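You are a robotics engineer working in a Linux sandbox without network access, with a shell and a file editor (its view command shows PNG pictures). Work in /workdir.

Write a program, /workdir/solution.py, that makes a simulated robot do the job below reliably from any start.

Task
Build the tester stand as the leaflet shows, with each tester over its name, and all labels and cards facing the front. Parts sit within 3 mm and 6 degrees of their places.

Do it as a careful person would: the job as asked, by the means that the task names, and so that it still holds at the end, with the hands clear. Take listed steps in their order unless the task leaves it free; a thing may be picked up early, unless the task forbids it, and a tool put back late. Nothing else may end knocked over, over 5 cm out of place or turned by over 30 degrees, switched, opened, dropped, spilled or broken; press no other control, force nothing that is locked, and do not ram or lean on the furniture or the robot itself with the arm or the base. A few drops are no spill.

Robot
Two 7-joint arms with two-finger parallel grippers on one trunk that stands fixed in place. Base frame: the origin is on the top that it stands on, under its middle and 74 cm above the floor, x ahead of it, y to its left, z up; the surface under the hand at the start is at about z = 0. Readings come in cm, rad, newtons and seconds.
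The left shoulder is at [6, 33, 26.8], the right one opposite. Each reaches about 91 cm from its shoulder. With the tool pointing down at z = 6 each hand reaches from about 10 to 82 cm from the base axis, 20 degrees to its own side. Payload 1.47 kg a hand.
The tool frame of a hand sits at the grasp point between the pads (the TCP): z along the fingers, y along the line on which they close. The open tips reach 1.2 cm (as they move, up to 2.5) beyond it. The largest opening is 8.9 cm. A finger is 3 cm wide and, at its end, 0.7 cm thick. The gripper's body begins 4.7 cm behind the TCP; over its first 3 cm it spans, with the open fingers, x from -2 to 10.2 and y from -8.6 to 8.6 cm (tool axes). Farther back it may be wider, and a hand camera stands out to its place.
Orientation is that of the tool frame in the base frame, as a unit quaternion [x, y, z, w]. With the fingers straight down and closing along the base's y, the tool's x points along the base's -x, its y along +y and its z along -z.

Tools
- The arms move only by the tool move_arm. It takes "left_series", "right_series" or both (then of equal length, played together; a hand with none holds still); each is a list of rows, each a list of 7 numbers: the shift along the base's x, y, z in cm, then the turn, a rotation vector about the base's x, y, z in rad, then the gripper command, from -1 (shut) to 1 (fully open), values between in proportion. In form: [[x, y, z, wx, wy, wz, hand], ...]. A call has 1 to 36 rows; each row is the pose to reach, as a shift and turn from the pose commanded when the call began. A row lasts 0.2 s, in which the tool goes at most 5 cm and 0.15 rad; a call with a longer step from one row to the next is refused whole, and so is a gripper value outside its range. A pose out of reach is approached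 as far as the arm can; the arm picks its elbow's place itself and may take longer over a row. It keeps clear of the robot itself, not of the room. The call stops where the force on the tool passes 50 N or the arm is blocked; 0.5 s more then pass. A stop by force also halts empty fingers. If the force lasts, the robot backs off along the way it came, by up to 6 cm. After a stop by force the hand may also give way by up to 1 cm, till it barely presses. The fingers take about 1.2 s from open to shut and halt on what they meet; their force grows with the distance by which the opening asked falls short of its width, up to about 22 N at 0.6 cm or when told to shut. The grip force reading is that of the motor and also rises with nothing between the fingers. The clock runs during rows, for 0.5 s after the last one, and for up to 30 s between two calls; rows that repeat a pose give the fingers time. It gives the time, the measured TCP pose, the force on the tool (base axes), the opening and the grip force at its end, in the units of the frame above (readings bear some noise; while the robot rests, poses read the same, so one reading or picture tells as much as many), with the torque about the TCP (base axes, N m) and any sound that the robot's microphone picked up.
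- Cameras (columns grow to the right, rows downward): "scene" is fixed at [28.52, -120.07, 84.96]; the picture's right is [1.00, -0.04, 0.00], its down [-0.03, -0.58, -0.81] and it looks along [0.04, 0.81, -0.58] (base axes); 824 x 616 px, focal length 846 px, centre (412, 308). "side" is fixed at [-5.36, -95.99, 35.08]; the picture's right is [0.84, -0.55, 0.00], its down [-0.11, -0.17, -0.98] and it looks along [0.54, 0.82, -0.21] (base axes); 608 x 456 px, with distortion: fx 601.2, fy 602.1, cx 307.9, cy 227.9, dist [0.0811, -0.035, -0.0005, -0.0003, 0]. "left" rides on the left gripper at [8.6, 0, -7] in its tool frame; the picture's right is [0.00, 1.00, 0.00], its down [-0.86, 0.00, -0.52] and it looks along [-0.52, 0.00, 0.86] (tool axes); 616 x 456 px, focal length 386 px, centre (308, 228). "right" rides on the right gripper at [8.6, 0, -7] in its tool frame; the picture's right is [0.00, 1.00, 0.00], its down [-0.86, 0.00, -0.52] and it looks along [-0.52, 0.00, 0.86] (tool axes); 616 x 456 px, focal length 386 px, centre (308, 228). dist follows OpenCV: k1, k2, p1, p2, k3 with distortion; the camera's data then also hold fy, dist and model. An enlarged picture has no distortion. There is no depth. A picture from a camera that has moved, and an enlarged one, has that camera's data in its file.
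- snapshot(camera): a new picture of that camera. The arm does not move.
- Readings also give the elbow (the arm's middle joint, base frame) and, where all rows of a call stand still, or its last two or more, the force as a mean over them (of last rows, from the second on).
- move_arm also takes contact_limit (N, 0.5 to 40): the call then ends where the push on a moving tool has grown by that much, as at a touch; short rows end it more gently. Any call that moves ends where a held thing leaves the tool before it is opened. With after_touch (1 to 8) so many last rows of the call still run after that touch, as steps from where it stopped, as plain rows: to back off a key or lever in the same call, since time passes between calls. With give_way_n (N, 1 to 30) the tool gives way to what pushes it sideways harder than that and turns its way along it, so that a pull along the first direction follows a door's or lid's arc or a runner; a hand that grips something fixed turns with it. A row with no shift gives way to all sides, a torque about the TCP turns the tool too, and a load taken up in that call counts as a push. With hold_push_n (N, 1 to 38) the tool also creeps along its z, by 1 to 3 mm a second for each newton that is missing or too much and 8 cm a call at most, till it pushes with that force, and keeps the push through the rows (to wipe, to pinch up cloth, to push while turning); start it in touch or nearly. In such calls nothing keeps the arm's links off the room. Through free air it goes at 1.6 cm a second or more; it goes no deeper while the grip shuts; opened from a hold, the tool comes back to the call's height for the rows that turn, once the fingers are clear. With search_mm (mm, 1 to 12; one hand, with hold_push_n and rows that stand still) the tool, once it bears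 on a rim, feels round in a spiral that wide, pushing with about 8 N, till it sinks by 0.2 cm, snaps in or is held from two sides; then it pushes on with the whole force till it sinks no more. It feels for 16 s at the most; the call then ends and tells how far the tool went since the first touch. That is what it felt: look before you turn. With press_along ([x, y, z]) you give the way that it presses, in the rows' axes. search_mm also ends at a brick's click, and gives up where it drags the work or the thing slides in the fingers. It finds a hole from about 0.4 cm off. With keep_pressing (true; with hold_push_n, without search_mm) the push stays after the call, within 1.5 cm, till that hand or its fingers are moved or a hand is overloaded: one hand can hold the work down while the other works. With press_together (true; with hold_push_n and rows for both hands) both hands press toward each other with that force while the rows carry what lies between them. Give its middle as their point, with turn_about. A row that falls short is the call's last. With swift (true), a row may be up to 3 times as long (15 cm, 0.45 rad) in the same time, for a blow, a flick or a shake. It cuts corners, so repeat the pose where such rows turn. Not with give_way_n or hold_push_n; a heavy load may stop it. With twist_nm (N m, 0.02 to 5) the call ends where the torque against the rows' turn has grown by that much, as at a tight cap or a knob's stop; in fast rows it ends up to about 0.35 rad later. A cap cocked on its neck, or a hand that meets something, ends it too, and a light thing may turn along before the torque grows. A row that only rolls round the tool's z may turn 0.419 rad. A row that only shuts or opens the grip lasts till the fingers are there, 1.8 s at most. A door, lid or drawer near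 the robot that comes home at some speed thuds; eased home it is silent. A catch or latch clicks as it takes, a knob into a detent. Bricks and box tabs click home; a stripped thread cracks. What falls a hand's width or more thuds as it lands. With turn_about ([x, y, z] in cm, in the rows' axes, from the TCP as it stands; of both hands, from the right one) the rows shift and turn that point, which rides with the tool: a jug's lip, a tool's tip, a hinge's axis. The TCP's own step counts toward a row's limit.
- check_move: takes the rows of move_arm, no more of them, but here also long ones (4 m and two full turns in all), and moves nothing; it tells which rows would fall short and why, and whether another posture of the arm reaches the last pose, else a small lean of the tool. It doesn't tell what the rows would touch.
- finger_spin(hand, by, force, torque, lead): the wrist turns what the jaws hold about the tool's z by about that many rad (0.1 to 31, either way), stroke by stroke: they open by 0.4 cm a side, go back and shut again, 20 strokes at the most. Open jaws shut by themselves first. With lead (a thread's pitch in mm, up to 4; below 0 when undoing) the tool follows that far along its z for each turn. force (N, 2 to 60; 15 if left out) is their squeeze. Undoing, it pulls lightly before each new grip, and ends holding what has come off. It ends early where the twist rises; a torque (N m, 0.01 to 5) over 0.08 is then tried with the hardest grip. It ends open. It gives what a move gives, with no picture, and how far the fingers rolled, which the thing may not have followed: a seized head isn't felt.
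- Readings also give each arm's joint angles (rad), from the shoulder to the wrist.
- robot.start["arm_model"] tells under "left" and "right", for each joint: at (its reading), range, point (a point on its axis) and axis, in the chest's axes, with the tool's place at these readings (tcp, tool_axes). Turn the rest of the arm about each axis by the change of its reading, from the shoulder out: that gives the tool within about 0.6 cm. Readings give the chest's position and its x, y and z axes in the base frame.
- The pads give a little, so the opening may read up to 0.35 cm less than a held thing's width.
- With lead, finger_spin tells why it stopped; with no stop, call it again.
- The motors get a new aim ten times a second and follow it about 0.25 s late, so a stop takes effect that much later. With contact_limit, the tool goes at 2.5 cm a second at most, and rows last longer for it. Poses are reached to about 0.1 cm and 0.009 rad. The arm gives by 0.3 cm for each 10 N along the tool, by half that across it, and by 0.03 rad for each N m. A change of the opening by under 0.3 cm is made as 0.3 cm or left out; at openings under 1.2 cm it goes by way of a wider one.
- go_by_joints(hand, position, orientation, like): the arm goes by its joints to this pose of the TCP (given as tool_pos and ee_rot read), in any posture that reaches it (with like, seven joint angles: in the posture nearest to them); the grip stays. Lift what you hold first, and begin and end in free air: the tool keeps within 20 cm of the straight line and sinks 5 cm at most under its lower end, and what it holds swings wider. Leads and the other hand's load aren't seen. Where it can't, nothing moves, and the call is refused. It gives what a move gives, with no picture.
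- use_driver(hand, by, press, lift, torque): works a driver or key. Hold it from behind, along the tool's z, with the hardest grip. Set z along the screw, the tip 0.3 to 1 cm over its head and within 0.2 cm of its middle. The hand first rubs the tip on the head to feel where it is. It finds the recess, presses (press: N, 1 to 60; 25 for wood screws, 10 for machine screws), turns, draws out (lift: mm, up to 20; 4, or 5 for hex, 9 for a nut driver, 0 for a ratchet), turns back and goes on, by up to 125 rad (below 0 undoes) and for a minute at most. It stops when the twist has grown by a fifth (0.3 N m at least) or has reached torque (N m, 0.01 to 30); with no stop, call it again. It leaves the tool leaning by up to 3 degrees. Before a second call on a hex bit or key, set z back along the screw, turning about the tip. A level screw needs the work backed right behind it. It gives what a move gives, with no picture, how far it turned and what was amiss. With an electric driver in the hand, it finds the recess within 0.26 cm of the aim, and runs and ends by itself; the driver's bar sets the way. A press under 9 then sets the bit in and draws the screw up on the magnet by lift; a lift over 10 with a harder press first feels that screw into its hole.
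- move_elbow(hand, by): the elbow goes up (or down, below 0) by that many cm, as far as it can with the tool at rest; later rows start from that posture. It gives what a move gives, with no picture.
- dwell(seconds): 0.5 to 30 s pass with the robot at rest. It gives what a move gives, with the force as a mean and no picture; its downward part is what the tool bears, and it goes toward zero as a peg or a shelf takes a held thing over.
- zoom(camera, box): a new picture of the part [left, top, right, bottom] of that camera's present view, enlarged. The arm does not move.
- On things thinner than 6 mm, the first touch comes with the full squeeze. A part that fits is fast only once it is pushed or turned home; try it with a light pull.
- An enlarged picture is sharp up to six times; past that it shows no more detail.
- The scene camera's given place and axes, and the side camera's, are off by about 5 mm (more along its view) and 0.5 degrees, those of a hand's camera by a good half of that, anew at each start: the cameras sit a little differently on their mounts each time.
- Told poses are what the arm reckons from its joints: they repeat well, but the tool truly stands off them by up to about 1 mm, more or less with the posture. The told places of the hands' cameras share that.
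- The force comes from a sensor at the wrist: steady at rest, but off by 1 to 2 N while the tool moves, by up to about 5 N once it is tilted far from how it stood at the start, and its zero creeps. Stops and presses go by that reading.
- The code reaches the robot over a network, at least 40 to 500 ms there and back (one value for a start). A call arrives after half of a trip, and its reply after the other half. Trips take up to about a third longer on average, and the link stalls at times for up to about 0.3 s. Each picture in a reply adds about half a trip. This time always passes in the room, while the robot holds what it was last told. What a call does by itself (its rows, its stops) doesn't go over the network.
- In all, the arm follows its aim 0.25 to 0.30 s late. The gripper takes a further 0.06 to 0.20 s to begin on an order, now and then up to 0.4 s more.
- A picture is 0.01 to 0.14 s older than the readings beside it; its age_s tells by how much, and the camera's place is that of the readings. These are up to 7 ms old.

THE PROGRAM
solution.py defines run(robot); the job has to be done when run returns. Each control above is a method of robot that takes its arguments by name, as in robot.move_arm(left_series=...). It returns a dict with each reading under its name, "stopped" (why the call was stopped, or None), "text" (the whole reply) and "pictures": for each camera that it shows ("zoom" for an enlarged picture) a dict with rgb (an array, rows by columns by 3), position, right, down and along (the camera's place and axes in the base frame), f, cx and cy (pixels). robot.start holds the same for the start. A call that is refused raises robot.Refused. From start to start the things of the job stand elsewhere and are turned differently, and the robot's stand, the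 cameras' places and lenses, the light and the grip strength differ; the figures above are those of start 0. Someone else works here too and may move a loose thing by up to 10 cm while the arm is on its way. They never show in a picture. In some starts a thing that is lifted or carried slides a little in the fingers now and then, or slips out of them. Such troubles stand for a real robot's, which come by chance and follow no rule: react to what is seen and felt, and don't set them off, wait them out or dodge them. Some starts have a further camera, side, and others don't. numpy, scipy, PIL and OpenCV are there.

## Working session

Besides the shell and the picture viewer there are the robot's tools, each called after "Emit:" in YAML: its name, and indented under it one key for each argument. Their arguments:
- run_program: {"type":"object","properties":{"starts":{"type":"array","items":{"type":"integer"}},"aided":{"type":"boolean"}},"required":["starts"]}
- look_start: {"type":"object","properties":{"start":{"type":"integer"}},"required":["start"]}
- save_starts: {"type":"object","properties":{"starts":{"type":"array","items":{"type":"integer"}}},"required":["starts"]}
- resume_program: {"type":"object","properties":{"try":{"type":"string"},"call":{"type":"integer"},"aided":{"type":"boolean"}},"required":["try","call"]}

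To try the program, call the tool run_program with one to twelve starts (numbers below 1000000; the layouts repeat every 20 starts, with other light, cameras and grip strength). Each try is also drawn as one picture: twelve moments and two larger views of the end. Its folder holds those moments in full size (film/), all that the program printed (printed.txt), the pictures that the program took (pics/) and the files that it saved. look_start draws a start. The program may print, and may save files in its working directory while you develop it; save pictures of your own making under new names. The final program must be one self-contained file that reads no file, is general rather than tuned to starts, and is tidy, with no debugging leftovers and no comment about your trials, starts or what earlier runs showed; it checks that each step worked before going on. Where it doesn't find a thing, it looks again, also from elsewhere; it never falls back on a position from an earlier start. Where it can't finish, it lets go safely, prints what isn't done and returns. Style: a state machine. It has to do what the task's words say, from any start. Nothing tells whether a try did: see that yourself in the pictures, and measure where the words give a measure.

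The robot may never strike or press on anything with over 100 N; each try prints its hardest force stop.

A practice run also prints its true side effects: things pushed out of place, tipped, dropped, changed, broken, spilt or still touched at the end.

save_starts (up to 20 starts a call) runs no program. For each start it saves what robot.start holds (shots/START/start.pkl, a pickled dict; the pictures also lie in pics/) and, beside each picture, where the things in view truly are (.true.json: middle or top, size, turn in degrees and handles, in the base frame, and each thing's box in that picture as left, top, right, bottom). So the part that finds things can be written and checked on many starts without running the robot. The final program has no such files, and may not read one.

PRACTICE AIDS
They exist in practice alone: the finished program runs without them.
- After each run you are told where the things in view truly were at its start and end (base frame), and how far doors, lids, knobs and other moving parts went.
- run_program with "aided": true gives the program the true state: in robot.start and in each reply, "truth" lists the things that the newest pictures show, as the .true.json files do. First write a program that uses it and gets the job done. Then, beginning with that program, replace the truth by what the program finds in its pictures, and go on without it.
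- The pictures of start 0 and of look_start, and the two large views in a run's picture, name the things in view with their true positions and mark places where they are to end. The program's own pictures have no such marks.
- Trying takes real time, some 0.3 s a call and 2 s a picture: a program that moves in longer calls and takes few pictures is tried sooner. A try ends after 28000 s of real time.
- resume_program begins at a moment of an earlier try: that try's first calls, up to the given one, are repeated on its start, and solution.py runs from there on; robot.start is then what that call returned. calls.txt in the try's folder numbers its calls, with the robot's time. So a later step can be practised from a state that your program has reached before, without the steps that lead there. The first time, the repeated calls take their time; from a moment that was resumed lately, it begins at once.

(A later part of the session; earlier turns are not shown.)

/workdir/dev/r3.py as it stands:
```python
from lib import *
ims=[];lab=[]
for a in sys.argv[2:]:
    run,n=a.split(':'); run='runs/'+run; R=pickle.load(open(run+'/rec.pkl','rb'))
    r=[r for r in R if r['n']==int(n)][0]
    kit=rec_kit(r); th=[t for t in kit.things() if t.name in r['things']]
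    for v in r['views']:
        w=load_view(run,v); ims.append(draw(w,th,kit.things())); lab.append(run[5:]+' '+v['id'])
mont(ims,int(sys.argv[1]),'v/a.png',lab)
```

```bash
cd /workdir && export OMP_NUM_THREADS=1 OPENBLAS_NUM_THREADS=1; for p in "price ticket" "header card"; do grep -B1 "ink $p" runs/039*/log.txt runs/040*/log.txt | grep "track $p" | grep -E "sup \[0\.[67]" | sed 's/log.txt- *//' | cut -c1-160; done | head -20
```

```text
runs/039_start13/#944 track price ticket left -> True [22.79  2.1   2.16] y-97.9 t5.3 err [  2.17 -22.53   0.55] dyaw -6.9 ttilt 16 sup [0.75]
runs/039_start13/#1198 track price ticket right -> True [22.52  2.96  2.11] y-88.8 t2.6 err [  1.9  -21.92   0.51] dyaw 2.2 ttilt 16 sup [0.76]
runs/039_start4/#962 track price ticket left -> True [18.53 -3.49  2.49] y-78.1 t0.5 err [  6.04 -10.99   2.49] dyaw 6.9 sup [0.79]
runs/039_start4/#1077 track price ticket left -> True [18.65 -3.44  2.41] y-78.1 t0.0 err [  6.15 -10.95   2.41] dyaw 6.9 sup [0.75]
runs/040_start12/#1017 track price ticket right -> True [ 19.87 -11.16   0.11] y-82.5 t10.8 err [-1.97 -0.33  1.87] dyaw 7.5 ttilt 90 sup [0.65]
runs/040_start12/#1046 track price ticket right -> True [ 19.79 -11.16   0.22] y-82.8 t10.1 err [-2.03 -0.31  1.99] dyaw 7.2 ttilt 90 sup [0.65]
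runs/040_start12/#1071 track price ticket right -> True [ 19.95 -11.18   0.35] y-82.8 t13.0 err [-1.99 -0.35  2.1 ] dyaw 7.2 ttilt 90 sup [0.65]
runs/040_start5/#782 track price ticket left -> True [21.13 34.7   1.46] y-90.6 t19.4 err [ 0.19  1.13 -0.35] dyaw 0.4 ttilt 18 sup [0.66]
runs/040_start5/#987 track price ticket right -> True [48.19 -8.38  0.04] y83.1 t5.1 err [26.37  3.75  1.24] dyaw 173.1 ttilt 90 sup [0.74]
runs/040_start5/#1007 track price ticket right -> True [48.15 -8.64  0.  ] y82.5 t0.0 err [26.34  3.66  1.2 ] dyaw 172.5 ttilt 90 sup [0.69]
runs/039_start7/#219 track header card left -> True [32.81 26.61  0.73] y-90.0 t0.1 err [ 0.1   0.12 -0.07] dyaw 0.0 sup [0.79]
runs/040_start3/#243 track header card left -> True [32.09 27.87  0.72] y-96.7 t0.2 err [ 0.07  0.08 -0.08] dyaw -0.7 sup [0.73]
runs/040_start5/#231 track header card left -> True [32.81 36.41  0.76] y-90.0 t0.1 err [ 0.09 -0.1  -0.04] dyaw -0.0 sup [0.76]
```

```bash
cd /workdir && export OMP_NUM_THREADS=1 OPENBLAS_NUM_THREADS=1; grep -h -B1 "ink price" runs/03[3-7]*/log.txt | grep "track price" | sed 's/.*sup \[\(.*\)\]/\1/' | sort -n | tr '\n' ' '; python3 dev/r3.py 3 040_start3:243 040_start5:231 040_start5:987
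```

```text
0.73 0.73 0.73 0.74 0.74 0.75 0.75 0.76 0.77 0.77 0.78 0.93 0.94 0.97 0.99 1.0 1.0 1.0 1.0 1.0 1.0 Traceback (most recent call last):
  File "/workdir/dev/r3.py", line 8, in <module>
    w=load_view(run,v); ims.append(draw(w,th,kit.things())); lab.append(run[5:]+' '+v['id'])
  File "/workdir/dev/lib.py", line 36, in load_view
    m=Mount(); m.T=v['mount'].copy(); m.white=v.get('white'); o=View(load_pic(run,v['id']),v.get('side'),m,Placed(v['error'].copy()) if with_error else None,hands); o.id=v['id']; o.truth=v['truth']; return o
                                                                     ~~~~~~~~^^^^^^^^^^^^^
  File "/workdir/dev/lib.py", line 31, in load_pic
    id=pic_map(run)[int(id.split('_')[0])]
       ~~~~~~~~~~~~^^^^^^^^^^^^^^^^^^^^^^^
KeyError: 231
```

View /workdir/v/a.png

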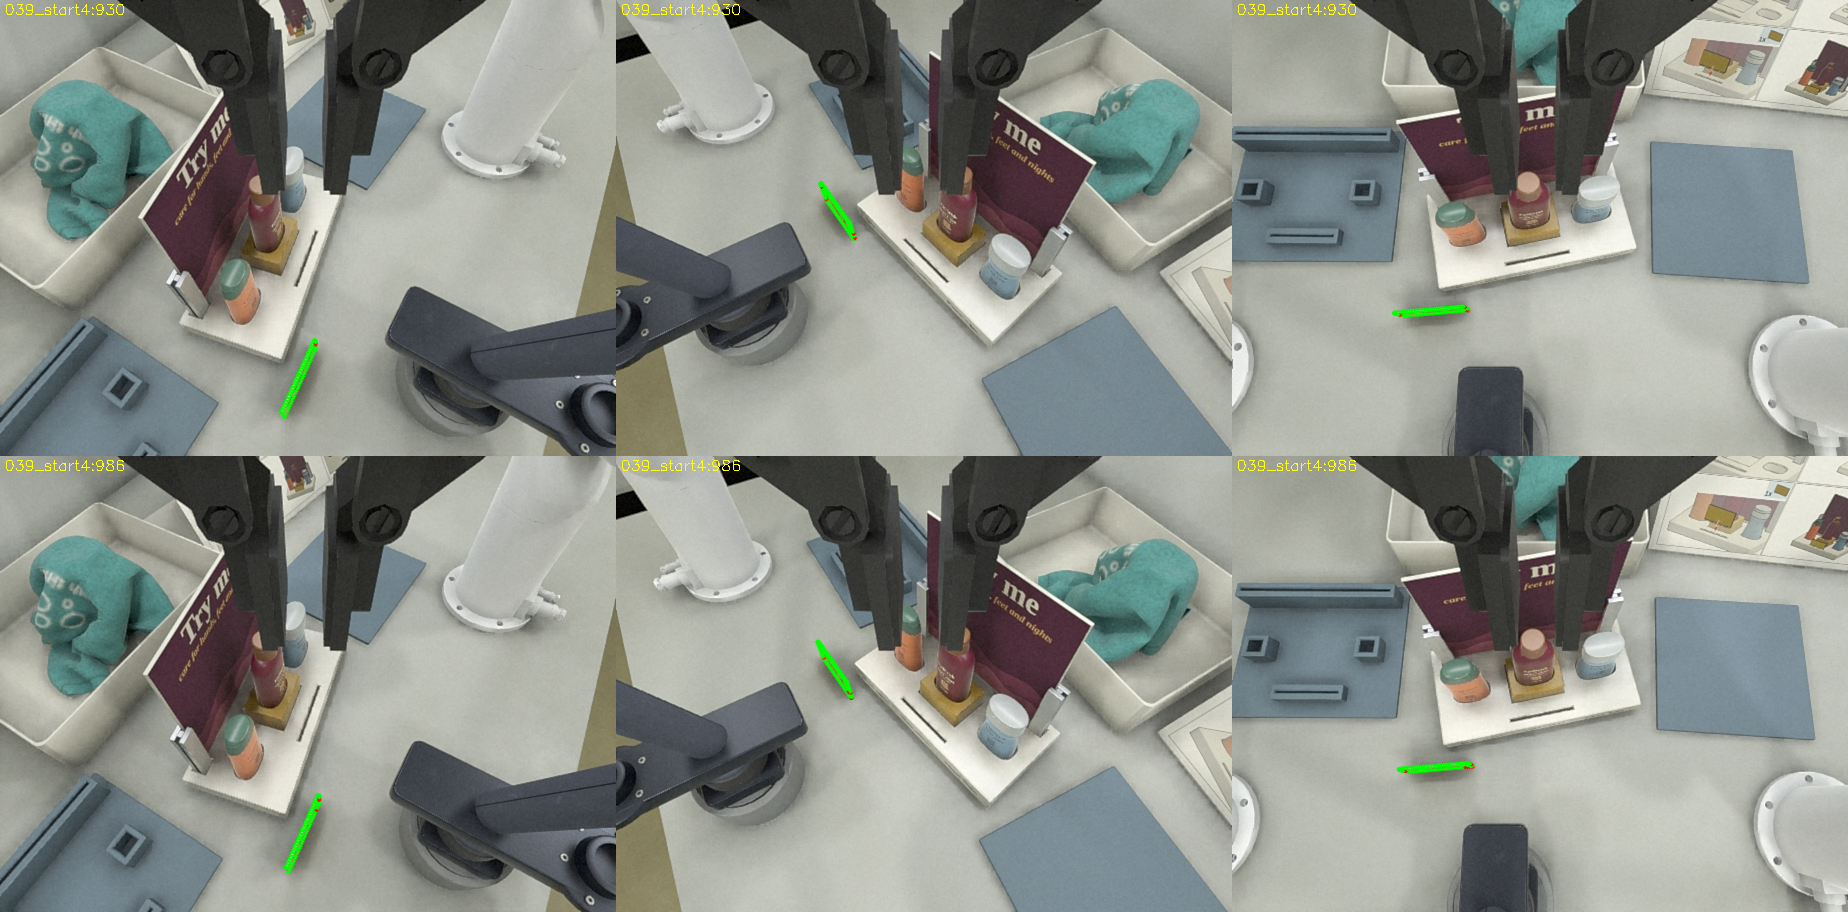

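```bash
cd /workdir; wc -l src/*; cat src/k_job*
```

```text
    98 src/a_geometry.py
   284 src/b_shapes.py
   212 src/d_fit.py
   410 src/e_parts.py
   192 src/f_robot.py
   191 src/g_find.py
   409 src/h_plan.py
   103 src/i_move.py
   328 src/j_eyes.py
   340 src/k_job.py
  2567 total


# ---------------------------------------------------------------- the job

ROUNDS_PER_PART, RECOVERIES = 16, 24
PLACE_TOLERANCE, TURN_TOLERANCE = 0.3, 6.0
SLACK = 0.05
TOUCH = 4.0
HEAVIEST_PART = 2.5


class Job:
    """The state machine: each state is a method that returns the next one."""

    def __init__(self, robot):
        self.rig, self.kit = Rig(robot), Kit()
        self.planner = Planner(self.rig, self.kit)
        self.mover = Mover(self.rig, self.planner)
        self.eyes = Eyes(self.rig, self.kit, self.mover)
        self.part = self.plan = self.load = None
        self.surveyed, self.front_known, self.tare = False, False, 0.0
        self.rounds = collections.Counter()

    def run(self):
        state = self.survey
        while state:
            try:
                state = state()
            except (Trouble, self.rig.robot.Refused) as trouble:
                print(f"Trouble: {trouble}.")
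                state = self.recover

    @property
    def side(self):
        return self.plan.side

    def spend_round(self, what, limit):
        self.rounds[what] += 1
        return self.rounds[what] <= limit

    def survey(self):
        """Calibrates both cameras on the stand and finds the boards and parts."""
        kit, eyes = self.kit, self.eyes
        for side, board in zip(SIDES, (kit.card_board, kit.tester_board)):
            self.mover.park(other(side))
            for _ in range(3):
                eyes.find(kit.stand, [side])
                if eyes.calibrate(side):
                    break
            else:
                raise Trouble("the stand can't be measured")
            views = eyes.hunt(board, kit.likely_place(board), [side])
            for part in kit.parts:
                if kit.home(part) is board:
                    eyes.search(part, views, board.middle())
        for part in kit.parts:
            if not part.known:
                eyes.find(part)
        self.surveyed = True
        return self.choose

    def choose(self):
        """Takes up the first step of the leaflet that is not done."""
        self.part = next((part for part in self.kit.parts if not part.seated), None)
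        if self.part is None:
            return self.review
        return self.locate if self.spend_round(self.part, ROUNDS_PER_PART) else self.finish

    def locate(self):
        part = self.part
        self.eyes.find(part)
        if part.fallen:
            self.eyes.inspect(part)
        self.front_known = not part.label or self.eyes.read_label(part)
        if self.front_known and self.in_place(part, 3) and self.seat([part], self.eyes.front_pictures([part])):
            return self.choose
        return self.make_plan

    def in_place(self, part, leeway=1):
        distance, angle = min(apart(part.T, self.kit.seat_line(part, seat)) for seat in self.kit.seats(part))
        return distance < leeway * PLACE_TOLERANCE and angle < leeway * TURN_TOLERANCE

    def seat(self, parts, views):
        """Notes which of the parts the pictures show in place. Returns whether all are."""
        seen = self.eyes.measure_seated(parts, views)
        for part in parts:
            part.on_stand = inverse(self.kit.stand.T) @ part.T if part in seen and self.in_place(part) else None
            if not part.seated:
                print(f"The {part.name} is not seen in its place.")
        return all(part.seated for part in parts)

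    def make_plan(self):
        """Chooses the next move; a part whose front can't be told where it is is first set down elsewhere."""
        for side in SIDES:
            self.mover.park(side)
        plans = self.planner.plans(self.part, self.rounds["relays", self.part])
        plan = next((plan for plan in plans if (self.front_known or not plan.final) and self.planner.workable(plan)), None)
        if plan is None:
            self.eyes.find_scenery()
            raise Trouble(f"no hand can take the {self.part.name}")
        self.plan, self.part, plan.part.T = plan, plan.part, plan.start
        return self.approach

    def hover(self):
        return self.planner.hover(self.part, self.part.T, self.plan.grasp)

    def approach(self):
        """Brings the open hand over the part and makes sure that nothing there was moved meanwhile."""
        part, side, eyes = self.part, self.side, self.eyes
        self.rig.grip(side, self.plan.grasp.approach_opening)
        if not self.mover.go(side, self.hover(), roll=self.plan.roll):
            raise Trouble(f"the way to the {part.name} is barred")
        if not eyes.track(side, part):
            print(f"The {part.name} is not where it was.")
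            eyes.hunt(part, part.middle())
            return self.choose
        views = [self.rig.snapshot(side)]
        strays = [thing for thing in self.kit.things(part) if eyes.has_strayed(thing, views)
                  and thing not in (self.kit.card_board, self.kit.tester_board)]
        if strays and self.spend_round(("strays", part), 1):
            eyes.take_stock(nearer_first(strays[0].middle()), strays[0].middle())
            return self.choose
        return self.drag if isinstance(self.plan.grasp, Touch) else self.take

    def drag(self):
        rig, part, side, plan = self.rig, self.part, self.side, self.plan
        self.mover.nudge(side, self.hover())
        touch = part.T @ plan.grasp.tool
        if rig.feel(side, raised(touch, 0.8), 0.5, TOUCH) or not rig.feel(side, raised(touch, -0.8), 0.1, TOUCH - 1):
            raise Trouble(f"the fingers missed the {part.name}")
        here, move = rig.tool(side), plan.goal @ inverse(plan.start)
        rig.rub(side, move @ here)
        part.T, part.views = rig.tool(side) @ inverse(here) @ part.T, []
        self.rise(side)
        return self.choose

    def take(self):
        rig, part, grasp, side = self.rig, self.part, self.plan.grasp, self.side
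        self.mover.nudge(side, self.hover())
        target = part.T @ grasp.entry
        touched = rig.feel(side, target, 0.5, TOUCH + 1)
        if touched and rig.tool(side)[2, 3] > target[2, 3] + 0.4:
            raise Trouble(f"the fingers met something at the {part.name}")
        if not self.eyes.track(side, part, DOUBTFUL) or apart(target, part.T @ grasp.entry)[0] > 0.6:
            raise Trouble(f"the {part.name} is not between the fingers")
        target = part.T @ grasp.entry
        target[2, 3] = rig.tool(side)[2, 3] + (0.25 if touched else max(-0.1, target[2, 3] - rig.tool(side)[2, 3]))
        if apart(rig.tool(side), target)[0] > 0.08:
            self.mover.nudge(side, target)
        self.tare = rig.weight(side)
        rig.grip(side, 0.0)
        if not self.grips():
            raise Trouble(f"the grip on the {part.name} missed")
        held = inverse(rig.tool(side)) @ part.T @ grasp.entry @ inverse(grasp.tool)
        self.load = Load(part, grasp, held, held, part.T)
        self.mover.working, part.views = side, []
        return self.lift

    def lift(self):
        rig, side = self.rig, self.side
        stopped = rig.feel(side, raised(rig.tool(side), self.planner.lift_height(self.part, self.part.T)), 0.5, 12)
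        if stopped:
            raise Trouble(f"lifting the {self.part.name} ended early: {stopped}")
        if rig.weight(side) - self.tare > HEAVIEST_PART:
            rig.feel(side, self.load.origin @ inverse(self.load.held), 0.2, TOUCH)
            self.let_go()
            raise Trouble(f"the {self.part.name} was caught on something")
        if not self.holds():
            raise Trouble(f"the {self.part.name} did not come up")
        return self.carry

    def grips(self):
        """Whether the shut fingers stand as far apart as the part is wide."""
        wanted = self.plan.grasp.width
        return max(wanted / 2, wanted - 0.6) < self.rig.width(self.side) < wanted + 0.3

    def holds(self):
        return self.grips() and self.eyes.check_load(self.side, self.load)

    def goal(self, height):
        """The tool pose that has the part that high over where it is to go."""
        goal = self.kit.seat_line(self.part, self.plan.goal) if self.plan.final else self.plan.goal
        return raised(goal, height) @ inverse(self.load.held)

    def carry(self):
        if not self.mover.go(self.side, self.goal(CARRY_GAP + self.plan.final * self.part.depth), self.load):
            raise Trouble(f"the way with the {self.part.name} is barred")
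        self.part.T = self.rig.tool(self.side) @ self.load.held
        return self.align if self.plan.final else self.set_down

    def miss(self):
        """How far the part's foot is from lying straight over its mouth."""
        wanted = self.kit.seat_line(self.part, self.plan.goal)
        foot = self.part.corners[::2]
        now = self.rig.tool(self.side) @ self.load.held
        return np.linalg.norm((carry(now, foot) - carry(wanted, foot))[:, :2], axis=1).max()

    def align(self):
        """Measures the part against its seat and corrects till it hangs straight over it."""
        part, side, azimuths = self.part, self.side, [45, 8]
        for round_ in range(5):
            if not (self.eyes.measure_load(side, self.load, azimuths) and self.grips()):
                raise Trouble(f"the {part.name} is not in the hand")
            azimuths.reverse()
            if not self.mover.make_room(side, [Leg(self.rig.tool(side), self.goal(part.drop))]):
                raise Trouble(f"the {side} arm can't bring the {part.name} down to its seat")
            first_miss = self.miss()
            for _ in range(5 if round_ else 2):
                if round_ and self.miss() < SLACK:
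                    break
                self.mover.nudge(side, self.goal(part.depth + HOVER_GAP))
            if round_ and first_miss < 3 * SLACK:
                return self.insert
        raise Trouble(f"the {part.name} does not come to rest over its seat")

    def insert(self):
        """Lowers the part, slowly through the mouth and onto the seat, till it bears."""
        rig, part, side = self.rig, self.part, self.side
        start = rig.tool(side)
        height = start[2, 3] - self.goal(0)[2, 3]
        end = part.drop or -0.3
        heights = [height]
        while heights[-1] > end:
            slow = heights[-1] > part.depth - 0.4 or heights[-1] < 0.8
            heights.append(max(end, heights[-1] - (0.1 if slow else 0.35)))
        rig.play(side, [raised(start, h - height) for h in heights[1:]], contact_limit=TOUCH)
        left = rig.tool(side)[2, 3] - self.goal(0)[2, 3]
        if left < part.drop + 0.25:
            return self.release
        if not self.spend_round(part, ROUNDS_PER_PART):
            raise Trouble(f"the {part.name} does not go in")
        rig.feel(side, start, 0.4, 12)
        return self.align

    def set_down(self):
        rig, side = self.rig, self.side
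        if not self.holds():
            raise Trouble(f"the {self.part.name} is not in the hand")
        self.rounds["relays", self.part] += 1
        self.mover.nudge(side, self.goal(CARRY_GAP))
        rig.feel(side, self.goal(0.6), 0.5, TOUCH)
        rig.feel(side, self.goal(-0.5), 0.1, TOUCH)
        self.let_go()
        self.mover.working = None
        return self.choose

    def let_go(self):
        rig, part, side, grasp = self.rig, self.part, self.side, self.load.grasp
        part.T = rig.tool(side) @ self.load.held
        rig.grip(side, grasp.release_opening)
        self.load = None
        self.rise(side)

    def rise(self, side):
        here = self.rig.tool(side)
        self.rig.feel(side, raised(here, self.hover()[2, 3] - here[2, 3]), 0.5, TOUCH + 2)

    def release(self):
        self.let_go()
        return self.verify

    def verify(self):
        part = self.part
        part.T = self.kit.seat_line(part, self.plan.goal)
        sides = [self.side] + [other(self.side)] * self.eyes.watch_seat(other(self.side), part, 45)
        self.seat([part], [view for side in sides for view in self.eyes.seat_pictures(side, part)])
        self.mover.working = None
        return self.choose

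    def review(self):
        """Looks the finished stand over from the front; what is amiss is taken up again."""
        kit = self.kit
        self.eyes.find(kit.stand)
        views = self.eyes.front_pictures(kit.parts)
        self.seat(kit.parts, views)
        for part, view in zip(itertools.cycle([kit.stand, *kit.parts]), views):
            if part in kit.parts and part.label and shows_print(view, part, kit.things(part)) is False:
                print(f"The {part.name} does not face the front.")
                part.on_stand = None
        done = all(part.seated for part in kit.parts)
        return self.finish if done or not self.spend_round("review", 2) else self.choose

    def recover(self):
        """Goes on with a part that is still held, or else gets the hands clear and looks anew."""
        if not self.spend_round("recover", RECOVERIES):
            return self.finish
        if self.plan:
            self.planner.note_failure(self.plan)
        if self.load and self.holds():
            self.withdraw(self.side)
            self.load.setbacks += 1
            if self.load.setbacks <= 3:
                self.eyes.find(self.kit.stand, [other(self.side)])
                return self.carry
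            self.put_back()
        lost, self.load, self.mover.working = self.load, None, None
        for side in SIDES:
            if self.rig.opening[side] == 0:
                self.rig.grip(side, self.plan.grasp.release_opening)
            self.withdraw(side)
        if lost:
            return self.assess
        return self.choose if self.surveyed else self.survey

    def assess(self):
        """Finds a part that fell, and checks the seated ones, which it may have hit."""
        self.part.known, place = False, self.rig.tool(self.side)[:3, 3]
        self.eyes.find_scenery()
        self.eyes.hunt(self.part, place)
        seated = [part for part in self.kit.parts if part.seated]
        if seated:
            self.seat(seated, self.eyes.front_pictures(seated))
        return self.choose

    def withdraw(self, side):
        here = self.rig.tool(side)
        if here[2, 3] < 22:
            self.rig.feel(side, raised(here, 22 - here[2, 3]), 0.5, 12)

    def put_back(self):
        """Returns a held part to where it was taken from or, failing that, lowers it where it is."""
        with contextlib.suppress(Trouble):
            self.mover.go(self.side, raised(self.load.origin, 4.5) @ inverse(self.load.held), self.load)
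        here = self.rig.tool(self.side)
        self.rig.feel(self.side, raised(here, -(here @ self.load.held)[2, 3]), 0.3, TOUCH)
        self.let_go()

    def finish(self):
        self.mover.working = None
        with contextlib.suppress(Trouble, self.rig.robot.Refused):
            if self.load:
                self.put_back()
            for side in SIDES:
                self.mover.park(side)
        undone = [part.name for part in self.kit.parts if not part.seated]
        print("Not done: " + ", ".join(undone) + "." if undone else "The tester stand is built.")


def run(robot):
    Job(robot).run()
```

```bash
cd /workdir; cat src/j_eyes*
```

```text
# ---------------------------------------------------------------- looking

DOUBTFUL, CLUTTERED, SEEN, FOUND, FAIR, SURE = 0.5, 0.58, 0.65, 0.75, 0.82, 0.9
MOUNT_ERROR = [0.3, 0.3, 0.6, 0.3, 0.3, 0.3]
ARM_ERROR = [0.05, 0.05, 0.05, 0.07, 0.07, 0.07]
ARMS_APART = [0.1, 0.1, 0.1, 0.12, 0.12, 0.12]
SOCKETED = [0.1, 0.1, 0.04, 0.4, 0.4, 1.0]
STANDING = [1.0, 1.0, 0.04, 0.2, 0.2, 10]
LYING = [1.0, 1.0, 0.06, 1.0, 1.0, 10]
RESTING = [1.0, 1.0, 0.3, 4, 4, 10]
TUMBLED = [0.5, 0.5, 0.5, 8, 8, 8]
STAND_ERROR, STAND_PLAY = [0.3, 0.3, 0.1, 0.15, 0.15, 1.0], [0.1, 0.1, 0.03, 0.05, 0.05, 1.0]
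SEAT_PLAY = [0.03, 0.03, 0.02, 0.3, 0.3, 0.5]
SLOT_PLAY, SLOT_LEAN = [0.1, 0.03, 0.02, 1.0, 0.3, 0.5], 4.0
MATE_ERROR = [0.1, 0.1, 0.05, 1.0, 1.0, 1.0]
WIDE, NARROW = (1.0, 0.6, 0.3, 0.15, 0.1), (0.3, 0.15, 0.1)
SAGS = (0.0, 0.5, 1.0, 1.5, 2.0, 2.5)
SWINGS = (-6, 6, -14, 14, -25, 25)


def nearer_first(place):
    return SIDES if place[1] > 0 else SIDES[::-1]


class Eyes:
    """Keeps the poses of the things true to what the hands' cameras show."""

    def __init__(self, rig, kit, mover):
        self.rig, self.kit, self.mover = rig, kit, mover

    def picture(self, side, thing, margin=2.0, error=None):
        return self.rig.close_up(side, carry(thing.T, thing.corners), margin, error)

    def settle(self, thing, views, spread, reaches):
        """Fits a thing to pictures, of which the last is trusted most."""
        free = {thing: spread, **{view.error: (ARM_ERROR, view.told) for view in views[:-1]}}
        free.update({view.error: (MOUNT_ERROR, view.told) for view in views if view.mount.white is None})
        for view in views:
            view.error.T = np.eye(4)
        fit(views, [thing], free, reaches, self.kit.things(thing))

    def ways_to_rest(self, thing):
        """How a thing may rest near its pose, the most bound first: each a pose and its likely error."""
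        ways = [(socket @ spin(EZ, 180 * (socket[:3, 0] @ thing.T[:3, 0] < 0)), SOCKETED)
                for socket in self.kit.sockets(thing) if apart(socket, thing.T)[0] < 1.0 and not thing.fallen]
        about = pose(thing.middle())
        ways.append((self.kit.laid_flat(thing, thing.T), (LYING, about) if thing.fallen else STANDING))
        return ways + [(thing.T, (TUMBLED if thing.fallen else RESTING, about))] * isinstance(thing, Part)

    def best_rest(self, thing, views, rating):
        """Gives a thing the pose nearby that explains the pictures best. Returns its rating."""
        best, kept = 0.0, [(thing, thing.T)]
        for (thing.T, spread), reaches in itertools.product(self.ways_to_rest(thing), (NARROW, WIDE)):
            self.settle(thing, views, spread, reaches)
            score = rating()
            if score > best + 0.03 and self.kit.has_room(thing):
                best, kept = score, [(holder, holder.T) for holder in (thing, *(view.error for view in views))]
            if best > SURE:
                break
        for holder, T in kept:
            holder.T = T
        return best

    def track(self, side, thing, least=SEEN):
        """Refines a thing's pose from where the hand is. Returns whether it is about where it was thought."""
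        view, before, others = self.picture(side, thing), thing.T, self.kit.things(thing)
        for views in [thing.views[-2:] + [view]] + [[view]] * bool(thing.views):
            score = self.best_rest(thing, views, lambda: min(support([v], thing, others) for v in views))
            enough = least if has_colours([view], thing, others) else SURE
            if score > enough and thing.displacement(before, thing.T) < 1.0:
                thing.views = views
                self.kit.follow_stand()
                return True
            thing.T = before
        return False

    def overlook(self, sides, at, azimuth=0.0, elevation=72.0):
        """Brings the camera of one of the sides over a place. Returns that side, or None."""
        at = np.array([at[0], at[1], 3.0])
        return next((side for side in sides if self.mover.look(side, at, 42, bearing_merit(at, azimuth, elevation))), None)

    def scan(self, sides, at, thing=None):
        """Pictures of a place from three directions, enlarged if they are to show one thing."""
        posted = (self.overlook(sides, at, *bearing) for bearing in ((-55, 58), (55, 58), (0, 72)))
        return [self.picture(side, thing) if thing else self.rig.snapshot(side) for side in posted if side]

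    def inspect(self, part):
        """Measures a fallen part closely and tells its pose from those that look like it."""
        views, others, seen = self.scan(nearer_first(part.middle()), part.middle(), part), self.kit.things(part), []
        for part.T in [part.T @ turn for turn in (np.eye(4), *part.lookalikes)]:
            self.best_rest(part, views, lambda: support(views, part, others))
            seen.append((evidence(views, part, others), part.T))
        part.T = max(seen, key=lambda entry: entry[0])[1]
        self.best_rest(part, views, lambda: support(views, part, others))
        part.views = [view for view in views if support([view], part, others) > FOUND]
        if len(part.views) < 2:
            part.known = False
            raise Trouble(f"it is not clear how the {part.name} lies")

    def weigh(self, thing, views):
        """How well pictures show a thing near its pose, and those that do; in doubt a closer look decides.

        From above a card looks like a slot, so it is in doubt till its printed front has been seen.
        """
        others, side = self.kit.things(thing), views[-1].side
        score = self.best_rest(thing, views, lambda: support(views, thing, others, least=0.45))
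        if score < DOUBTFUL or not (self.face(side, thing) if thing.is_card else has_colours(views, thing, others)):
            return 0.0, []
        if score < SURE or thing.is_card:
            close = self.picture(side, thing)
            if is_clear(close, thing, others):
                wide, views = views, views + [close]
                score = self.best_rest(thing, views, lambda: np.average(
                    [support(wide, thing, others, least=0.45), support([close], thing, others)], weights=(1, 2)))
            if thing.is_card and not (has_colours([close], thing, others) and shows_print(close, thing, others)):
                return 0.0, []
        return score, [view for view in views if support([view], thing, others, least=0.45) > FOUND]

    def search(self, thing, views, near):
        """Looks for a thing in pictures of a place: in its sockets, standing, fallen. Returns whether it is there."""
        kit, before = self.kit, thing.T
        free = [T for T in kit.sockets(thing) if all(apart(T, part.T)[0] > 1 for part in kit.things(thing))]
        best, best_pose, best_views = 0.0, None, []
        upright = FOUND if isinstance(thing, Part) else CLUTTERED
        for tries, least, enough in ((free, SEEN, SEEN), (guesses(views, thing, kit, near, False), upright, SURE),
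                                     (guesses(views, thing, kit, near, True), FOUND, SURE)):
            for thing.T in itertools.islice(tries, 8):
                score, showing = self.weigh(thing, views)
                if score > max(best, least):
                    best, best_pose, best_views = score, thing.T, showing
                if best > enough:
                    break
            if best > min(enough, FAIR):
                break
        if best_pose is None:
            thing.T = before
            return False
        thing.T, thing.views, thing.known = best_pose, best_views, True
        if isinstance(thing, Part) and thing.displacement(before, thing.T) > 0.6:
            thing.on_stand = None
        kit.follow_stand()
        return True

    def has_strayed(self, thing, views):
        """Whether the pictures show the place of a thing well, and show that it is not there."""
        others = self.kit.things(thing)
        clear = [view for view in views if view.mount.white is not None and is_clear(view, thing, others)]
        return bool(clear) and (support(clear, thing, others, 0.3) < 0.45 or not has_colours(clear, thing, others))

    def take_stock(self, sides, at, *but):
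        """Looks a place over and finds anew what has strayed there. Returns the pictures."""
        views = self.scan(sides, at)
        for thing in self.kit.things(*but):
            if self.has_strayed(thing, views):
                self.search(thing, views, thing.middle())
        return views

    def hunt(self, thing, near, sides=None):
        """Searches for a thing around a place, and then all over the table."""
        thing.known = False
        everywhere = [np.array([27.0, y, 0]) for y in (-28, 0, 28)]
        for place in [near] + sorted(everywhere, key=lambda place: abs(place[1] - near[1])):
            views = self.take_stock(sides or nearer_first(place), place)
            if views and self.search(thing, views, place):
                return views
        raise Trouble(f"the {thing.name} is not to be seen")

    def find(self, thing, sides=None):
        """Finds a thing where it was, or else wherever it is."""
        near = thing.middle() if thing.known else self.kit.likely_place(thing)
        side = thing.known and self.overlook(sides or nearer_first(near), near)
        if not (side and self.track(side, thing)):
            self.hunt(thing, near, sides)

    def find_scenery(self):
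        """Finds what stands behind the work, so that the hands may go nearer to it."""
        for thing in self.kit.scenery:
            if not thing.known:
                place = self.kit.likely_place(thing)
                views = self.scan(nearer_first(place), place)
                if views:
                    self.search(thing, views, place)

    def calibrate(self, side):
        """Finds how a camera sits on its hand, from views of the stand from several sides."""
        stand, mount, views = self.kit.stand, self.rig.mount[side], []
        middle = carry(stand.T, EZ * STAND_TOP)
        for azimuth, elevation, distance in ((0, 82, 34), (-75, 58, 35), (0, 50, 38), (75, 58, 35)):
            if self.mover.look(side, middle, distance, bearing_merit(middle, azimuth, elevation)):
                views.append(self.picture(side, stand, 1.5))
        for errors, reaches in (({}, WIDE), ({view.error: (ARM_ERROR, view.told) for view in views}, NARROW[1:])):
            stand.T = levelled(stand.T, 0.0)
            fit(views, [stand], {stand: [1.0, 1.0, 0.03, 0.02, 0.02, 3.0], mount: MOUNT_ERROR, **errors}, reaches)
        if len(views) < 3 or min(support([view], stand) for view in views) < SEEN:
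            return False
        plain = carry(stand.T, list(itertools.product((-7, -4, 4, 7), (-3, 3), [STAND_TOP])))
        mount.white = np.median(np.vstack([sample(view.rgb, view.project(plain)[0]) for view in views]), axis=0)
        stand.views = []
        return True

    def face(self, side, part):
        """Brings a camera to where it sees a card's front or a tester's face well. Returns whether it could."""
        others = self.kit.things(part)

        def merit(eye):
            ray = unit(carry(inverse(part.T), eye) - EZ * part.height / 2)
            points = carry(part.T, part.label_points(-np.sign(ray[1]), 3))
            hidden = np.any([thing.hides(points.reshape(-1, 3), eye, 0.3) for thing in others], axis=0)
            return -np.inf if part.is_card and ray[1] > -0.15 else 6 * abs(ray[1]) * (1 - 1.5 * hidden.mean())
        return self.mover.look(side, part.middle(), 38, merit)

    def read_label(self, part):
        """Turns a part's frame so that its front is the printed face. Returns whether it could tell."""
        seen = False
        for side in nearer_first(part.middle()):
            if self.face(side, part) and self.track(side, part):
                seen, printed = True, shows_print(part.views[-1], part, self.kit.things(part))
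                if printed is not None:
                    from_front = carry(inverse(part.T), part.views[-1].eye)[1] < 0
                    part.T = part.T @ spin(EZ, 0 if printed == from_front else 180)
                    return True
        if not seen:
            part.known = False
            raise Trouble(f"the {part.name} is not seen from its face")
        return False

    def watch_seat(self, watcher, part, azimuth):
        """Brings the free hand's camera to where it sees a part over its seat. Returns whether it could."""
        stand = self.kit.stand
        mouth = carry(stand.T @ part.seat, EZ * (part.depth + 1))
        keys = carry(raised(stand.T @ part.seat, part.depth + 0.3), part.corners[::2] * [1.05, 1.05, 0])
        blockers = self.kit.things(part, stand, *self.kit.posts) + [self.mover.hand(other(watcher))]
        outward = -np.sign(self.rig.shoulder[watcher][1])
        bearing = bearing_merit(mouth, heading(stand.T) + 90 + outward * (90 - azimuth), 40)

        def merit(eye):
            return bearing(eye) - 4 * np.any([thing.hides(keys, eye, 0.1) for thing in blockers], axis=0).mean()
        return self.mover.look(watcher, mouth, 40, merit)

    def seat_pictures(self, side, part):
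        """Pictures of a part and its seat from one place: a wide one and close ones of what has to meet."""
        error, stand = Placed(), self.kit.stand
        mouth = raised(stand.T @ part.seat, part.depth)
        groups = np.split(part.corners[::2], 2 if part is self.kit.header else 1)
        whole = np.vstack([carry(part.T, part.corners), carry(stand.T, stand.corners)])
        return [self.rig.close_up(side, whole, 1.0, error)] + [
            self.rig.close_up(side, np.vstack([carry(part.T, group), carry(mouth, group)]), 3.0, error)
            for group in groups]

    def fit_load(self, tool, load, views):
        """Finds how a part lies in the fingers, where it may have slid. Returns whether it is there."""
        part, others = load.part, self.kit.things(load.part)
        sagged = [raised(tool @ load.gripped, -sag) for sag in SAGS]
        score = best_fit(views, part, [(*load.pinched(tool, T), NARROW) for T in [tool @ load.held, *sagged]], others, 0.96)
        if score < FAIR:
            tips = tool @ shift(z=finger_tip(load.grasp.width) - 1)
            swung = [tips @ spin(EY, swing) @ inverse(tips) @ T for swing in (0, *SWINGS) for T in sagged[::2]]
            tries = [(*load.pinched(tool, part.T), NARROW[2:])] + [(*load.pinched(tool, T), WIDE[1:]) for T in swung]
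            score = best_fit(views, part, tries, others, FAIR)
        if score < SEEN:
            part.T = tool @ load.held
        load.held = inverse(tool) @ part.T
        return score >= SEEN

    def check_load(self, side, load):
        """Looks whether a hand still holds its part, and how."""
        tool = self.rig.tool(side)
        load.part.T = tool @ load.held
        return self.fit_load(tool, load, [self.picture(side, load.part, 3.0)])

    def measure_load(self, side, load, azimuths):
        """Measures a held part against the stand with both hands' cameras. Returns whether both were seen."""
        kit, rig, part, stand = self.kit, self.rig, load.part, self.kit.stand
        tool = rig.tool(side)
        part.T, stand.T = tool @ load.held, levelled(stand.T, 0.0)
        watched = [view for azimuth in azimuths if self.watch_seat(other(side), part, azimuth)
                   for view in self.seat_pictures(other(side), part)]
        views = watched + self.seat_pictures(side, part)
        free = {stand: STAND_ERROR, **{view.error: (ARMS_APART, view.told) for view in watched}}
        mates = [mate for mate in kit.mates(part) if mate.seated]
        fit(views, [stand], free, WIDE, kit.things(stand))
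        kit.follow_stand()
        if support(views, stand, kit.things(stand)) < SEEN:
            raise Trouble("the stand has moved")
        if not self.fit_load(tool, load, views):
            return False
        part.T, free[part] = load.pinched(tool, part.T)
        free.update({mate: MATE_ERROR for mate in mates})
        fit(views, [stand, part, *mates], free, NARROW[1:], kit.things())
        for mate in mates:
            mate.on_stand = inverse(stand.T) @ mate.T
        kit.follow_stand()
        load.held, stand.views = inverse(tool) @ part.T, []
        return True

    def measure_seated(self, parts, views):
        """Measures parts that stand in their seats. Returns those that the pictures show there."""
        kit, stand = self.kit, self.kit.stand
        free = {stand: STAND_PLAY, **{view.error: (ARMS_APART, view.told) for view in views}}
        fit(views, [stand], free, NARROW, kit.things(stand))
        kit.follow_stand()
        return [part for part in parts if self.fit_seated(part, views) > SEEN]

    def fit_seated(self, part, views):
        """Fits a part within the play of its seat, unless the pictures clearly show it elsewhere."""
        seat, others = self.kit.seat_line(part, part.T), self.kit.things(part)
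        leans = (0, -SLOT_LEAN, SLOT_LEAN) if part is self.kit.ticket else (0,)
        play = SLOT_PLAY if part is self.kit.ticket else SEAT_PLAY
        snug = best_fit(views, part, [(seat @ spin(EX, lean), play, NARROW) for lean in leans], others, SURE)
        if snug < FAIR:
            in_seat = part.T
            loose = best_fit(views, part, [(seat, RESTING, WIDE)], others, SURE)
            if loose > snug + 0.2 and part.T[2, 3] > seat[2, 3] - 0.15:
                return loose
            part.T = in_seat
        return snug

    def front_pictures(self, parts):
        """Pictures of the stand and of parts on it, from the front left and the front right."""
        stand, views = self.kit.stand, []
        middle = carry(stand.T, EZ * 7)
        for side, azimuth in zip(SIDES, (-28, 28)):
            if self.mover.look(side, middle, 44, bearing_merit(middle, heading(stand.T) + 90 + azimuth, 42)):
                error = Placed()
                views += [self.picture(side, thing, 2.5, error) for thing in (stand, *parts)]
        return views
```

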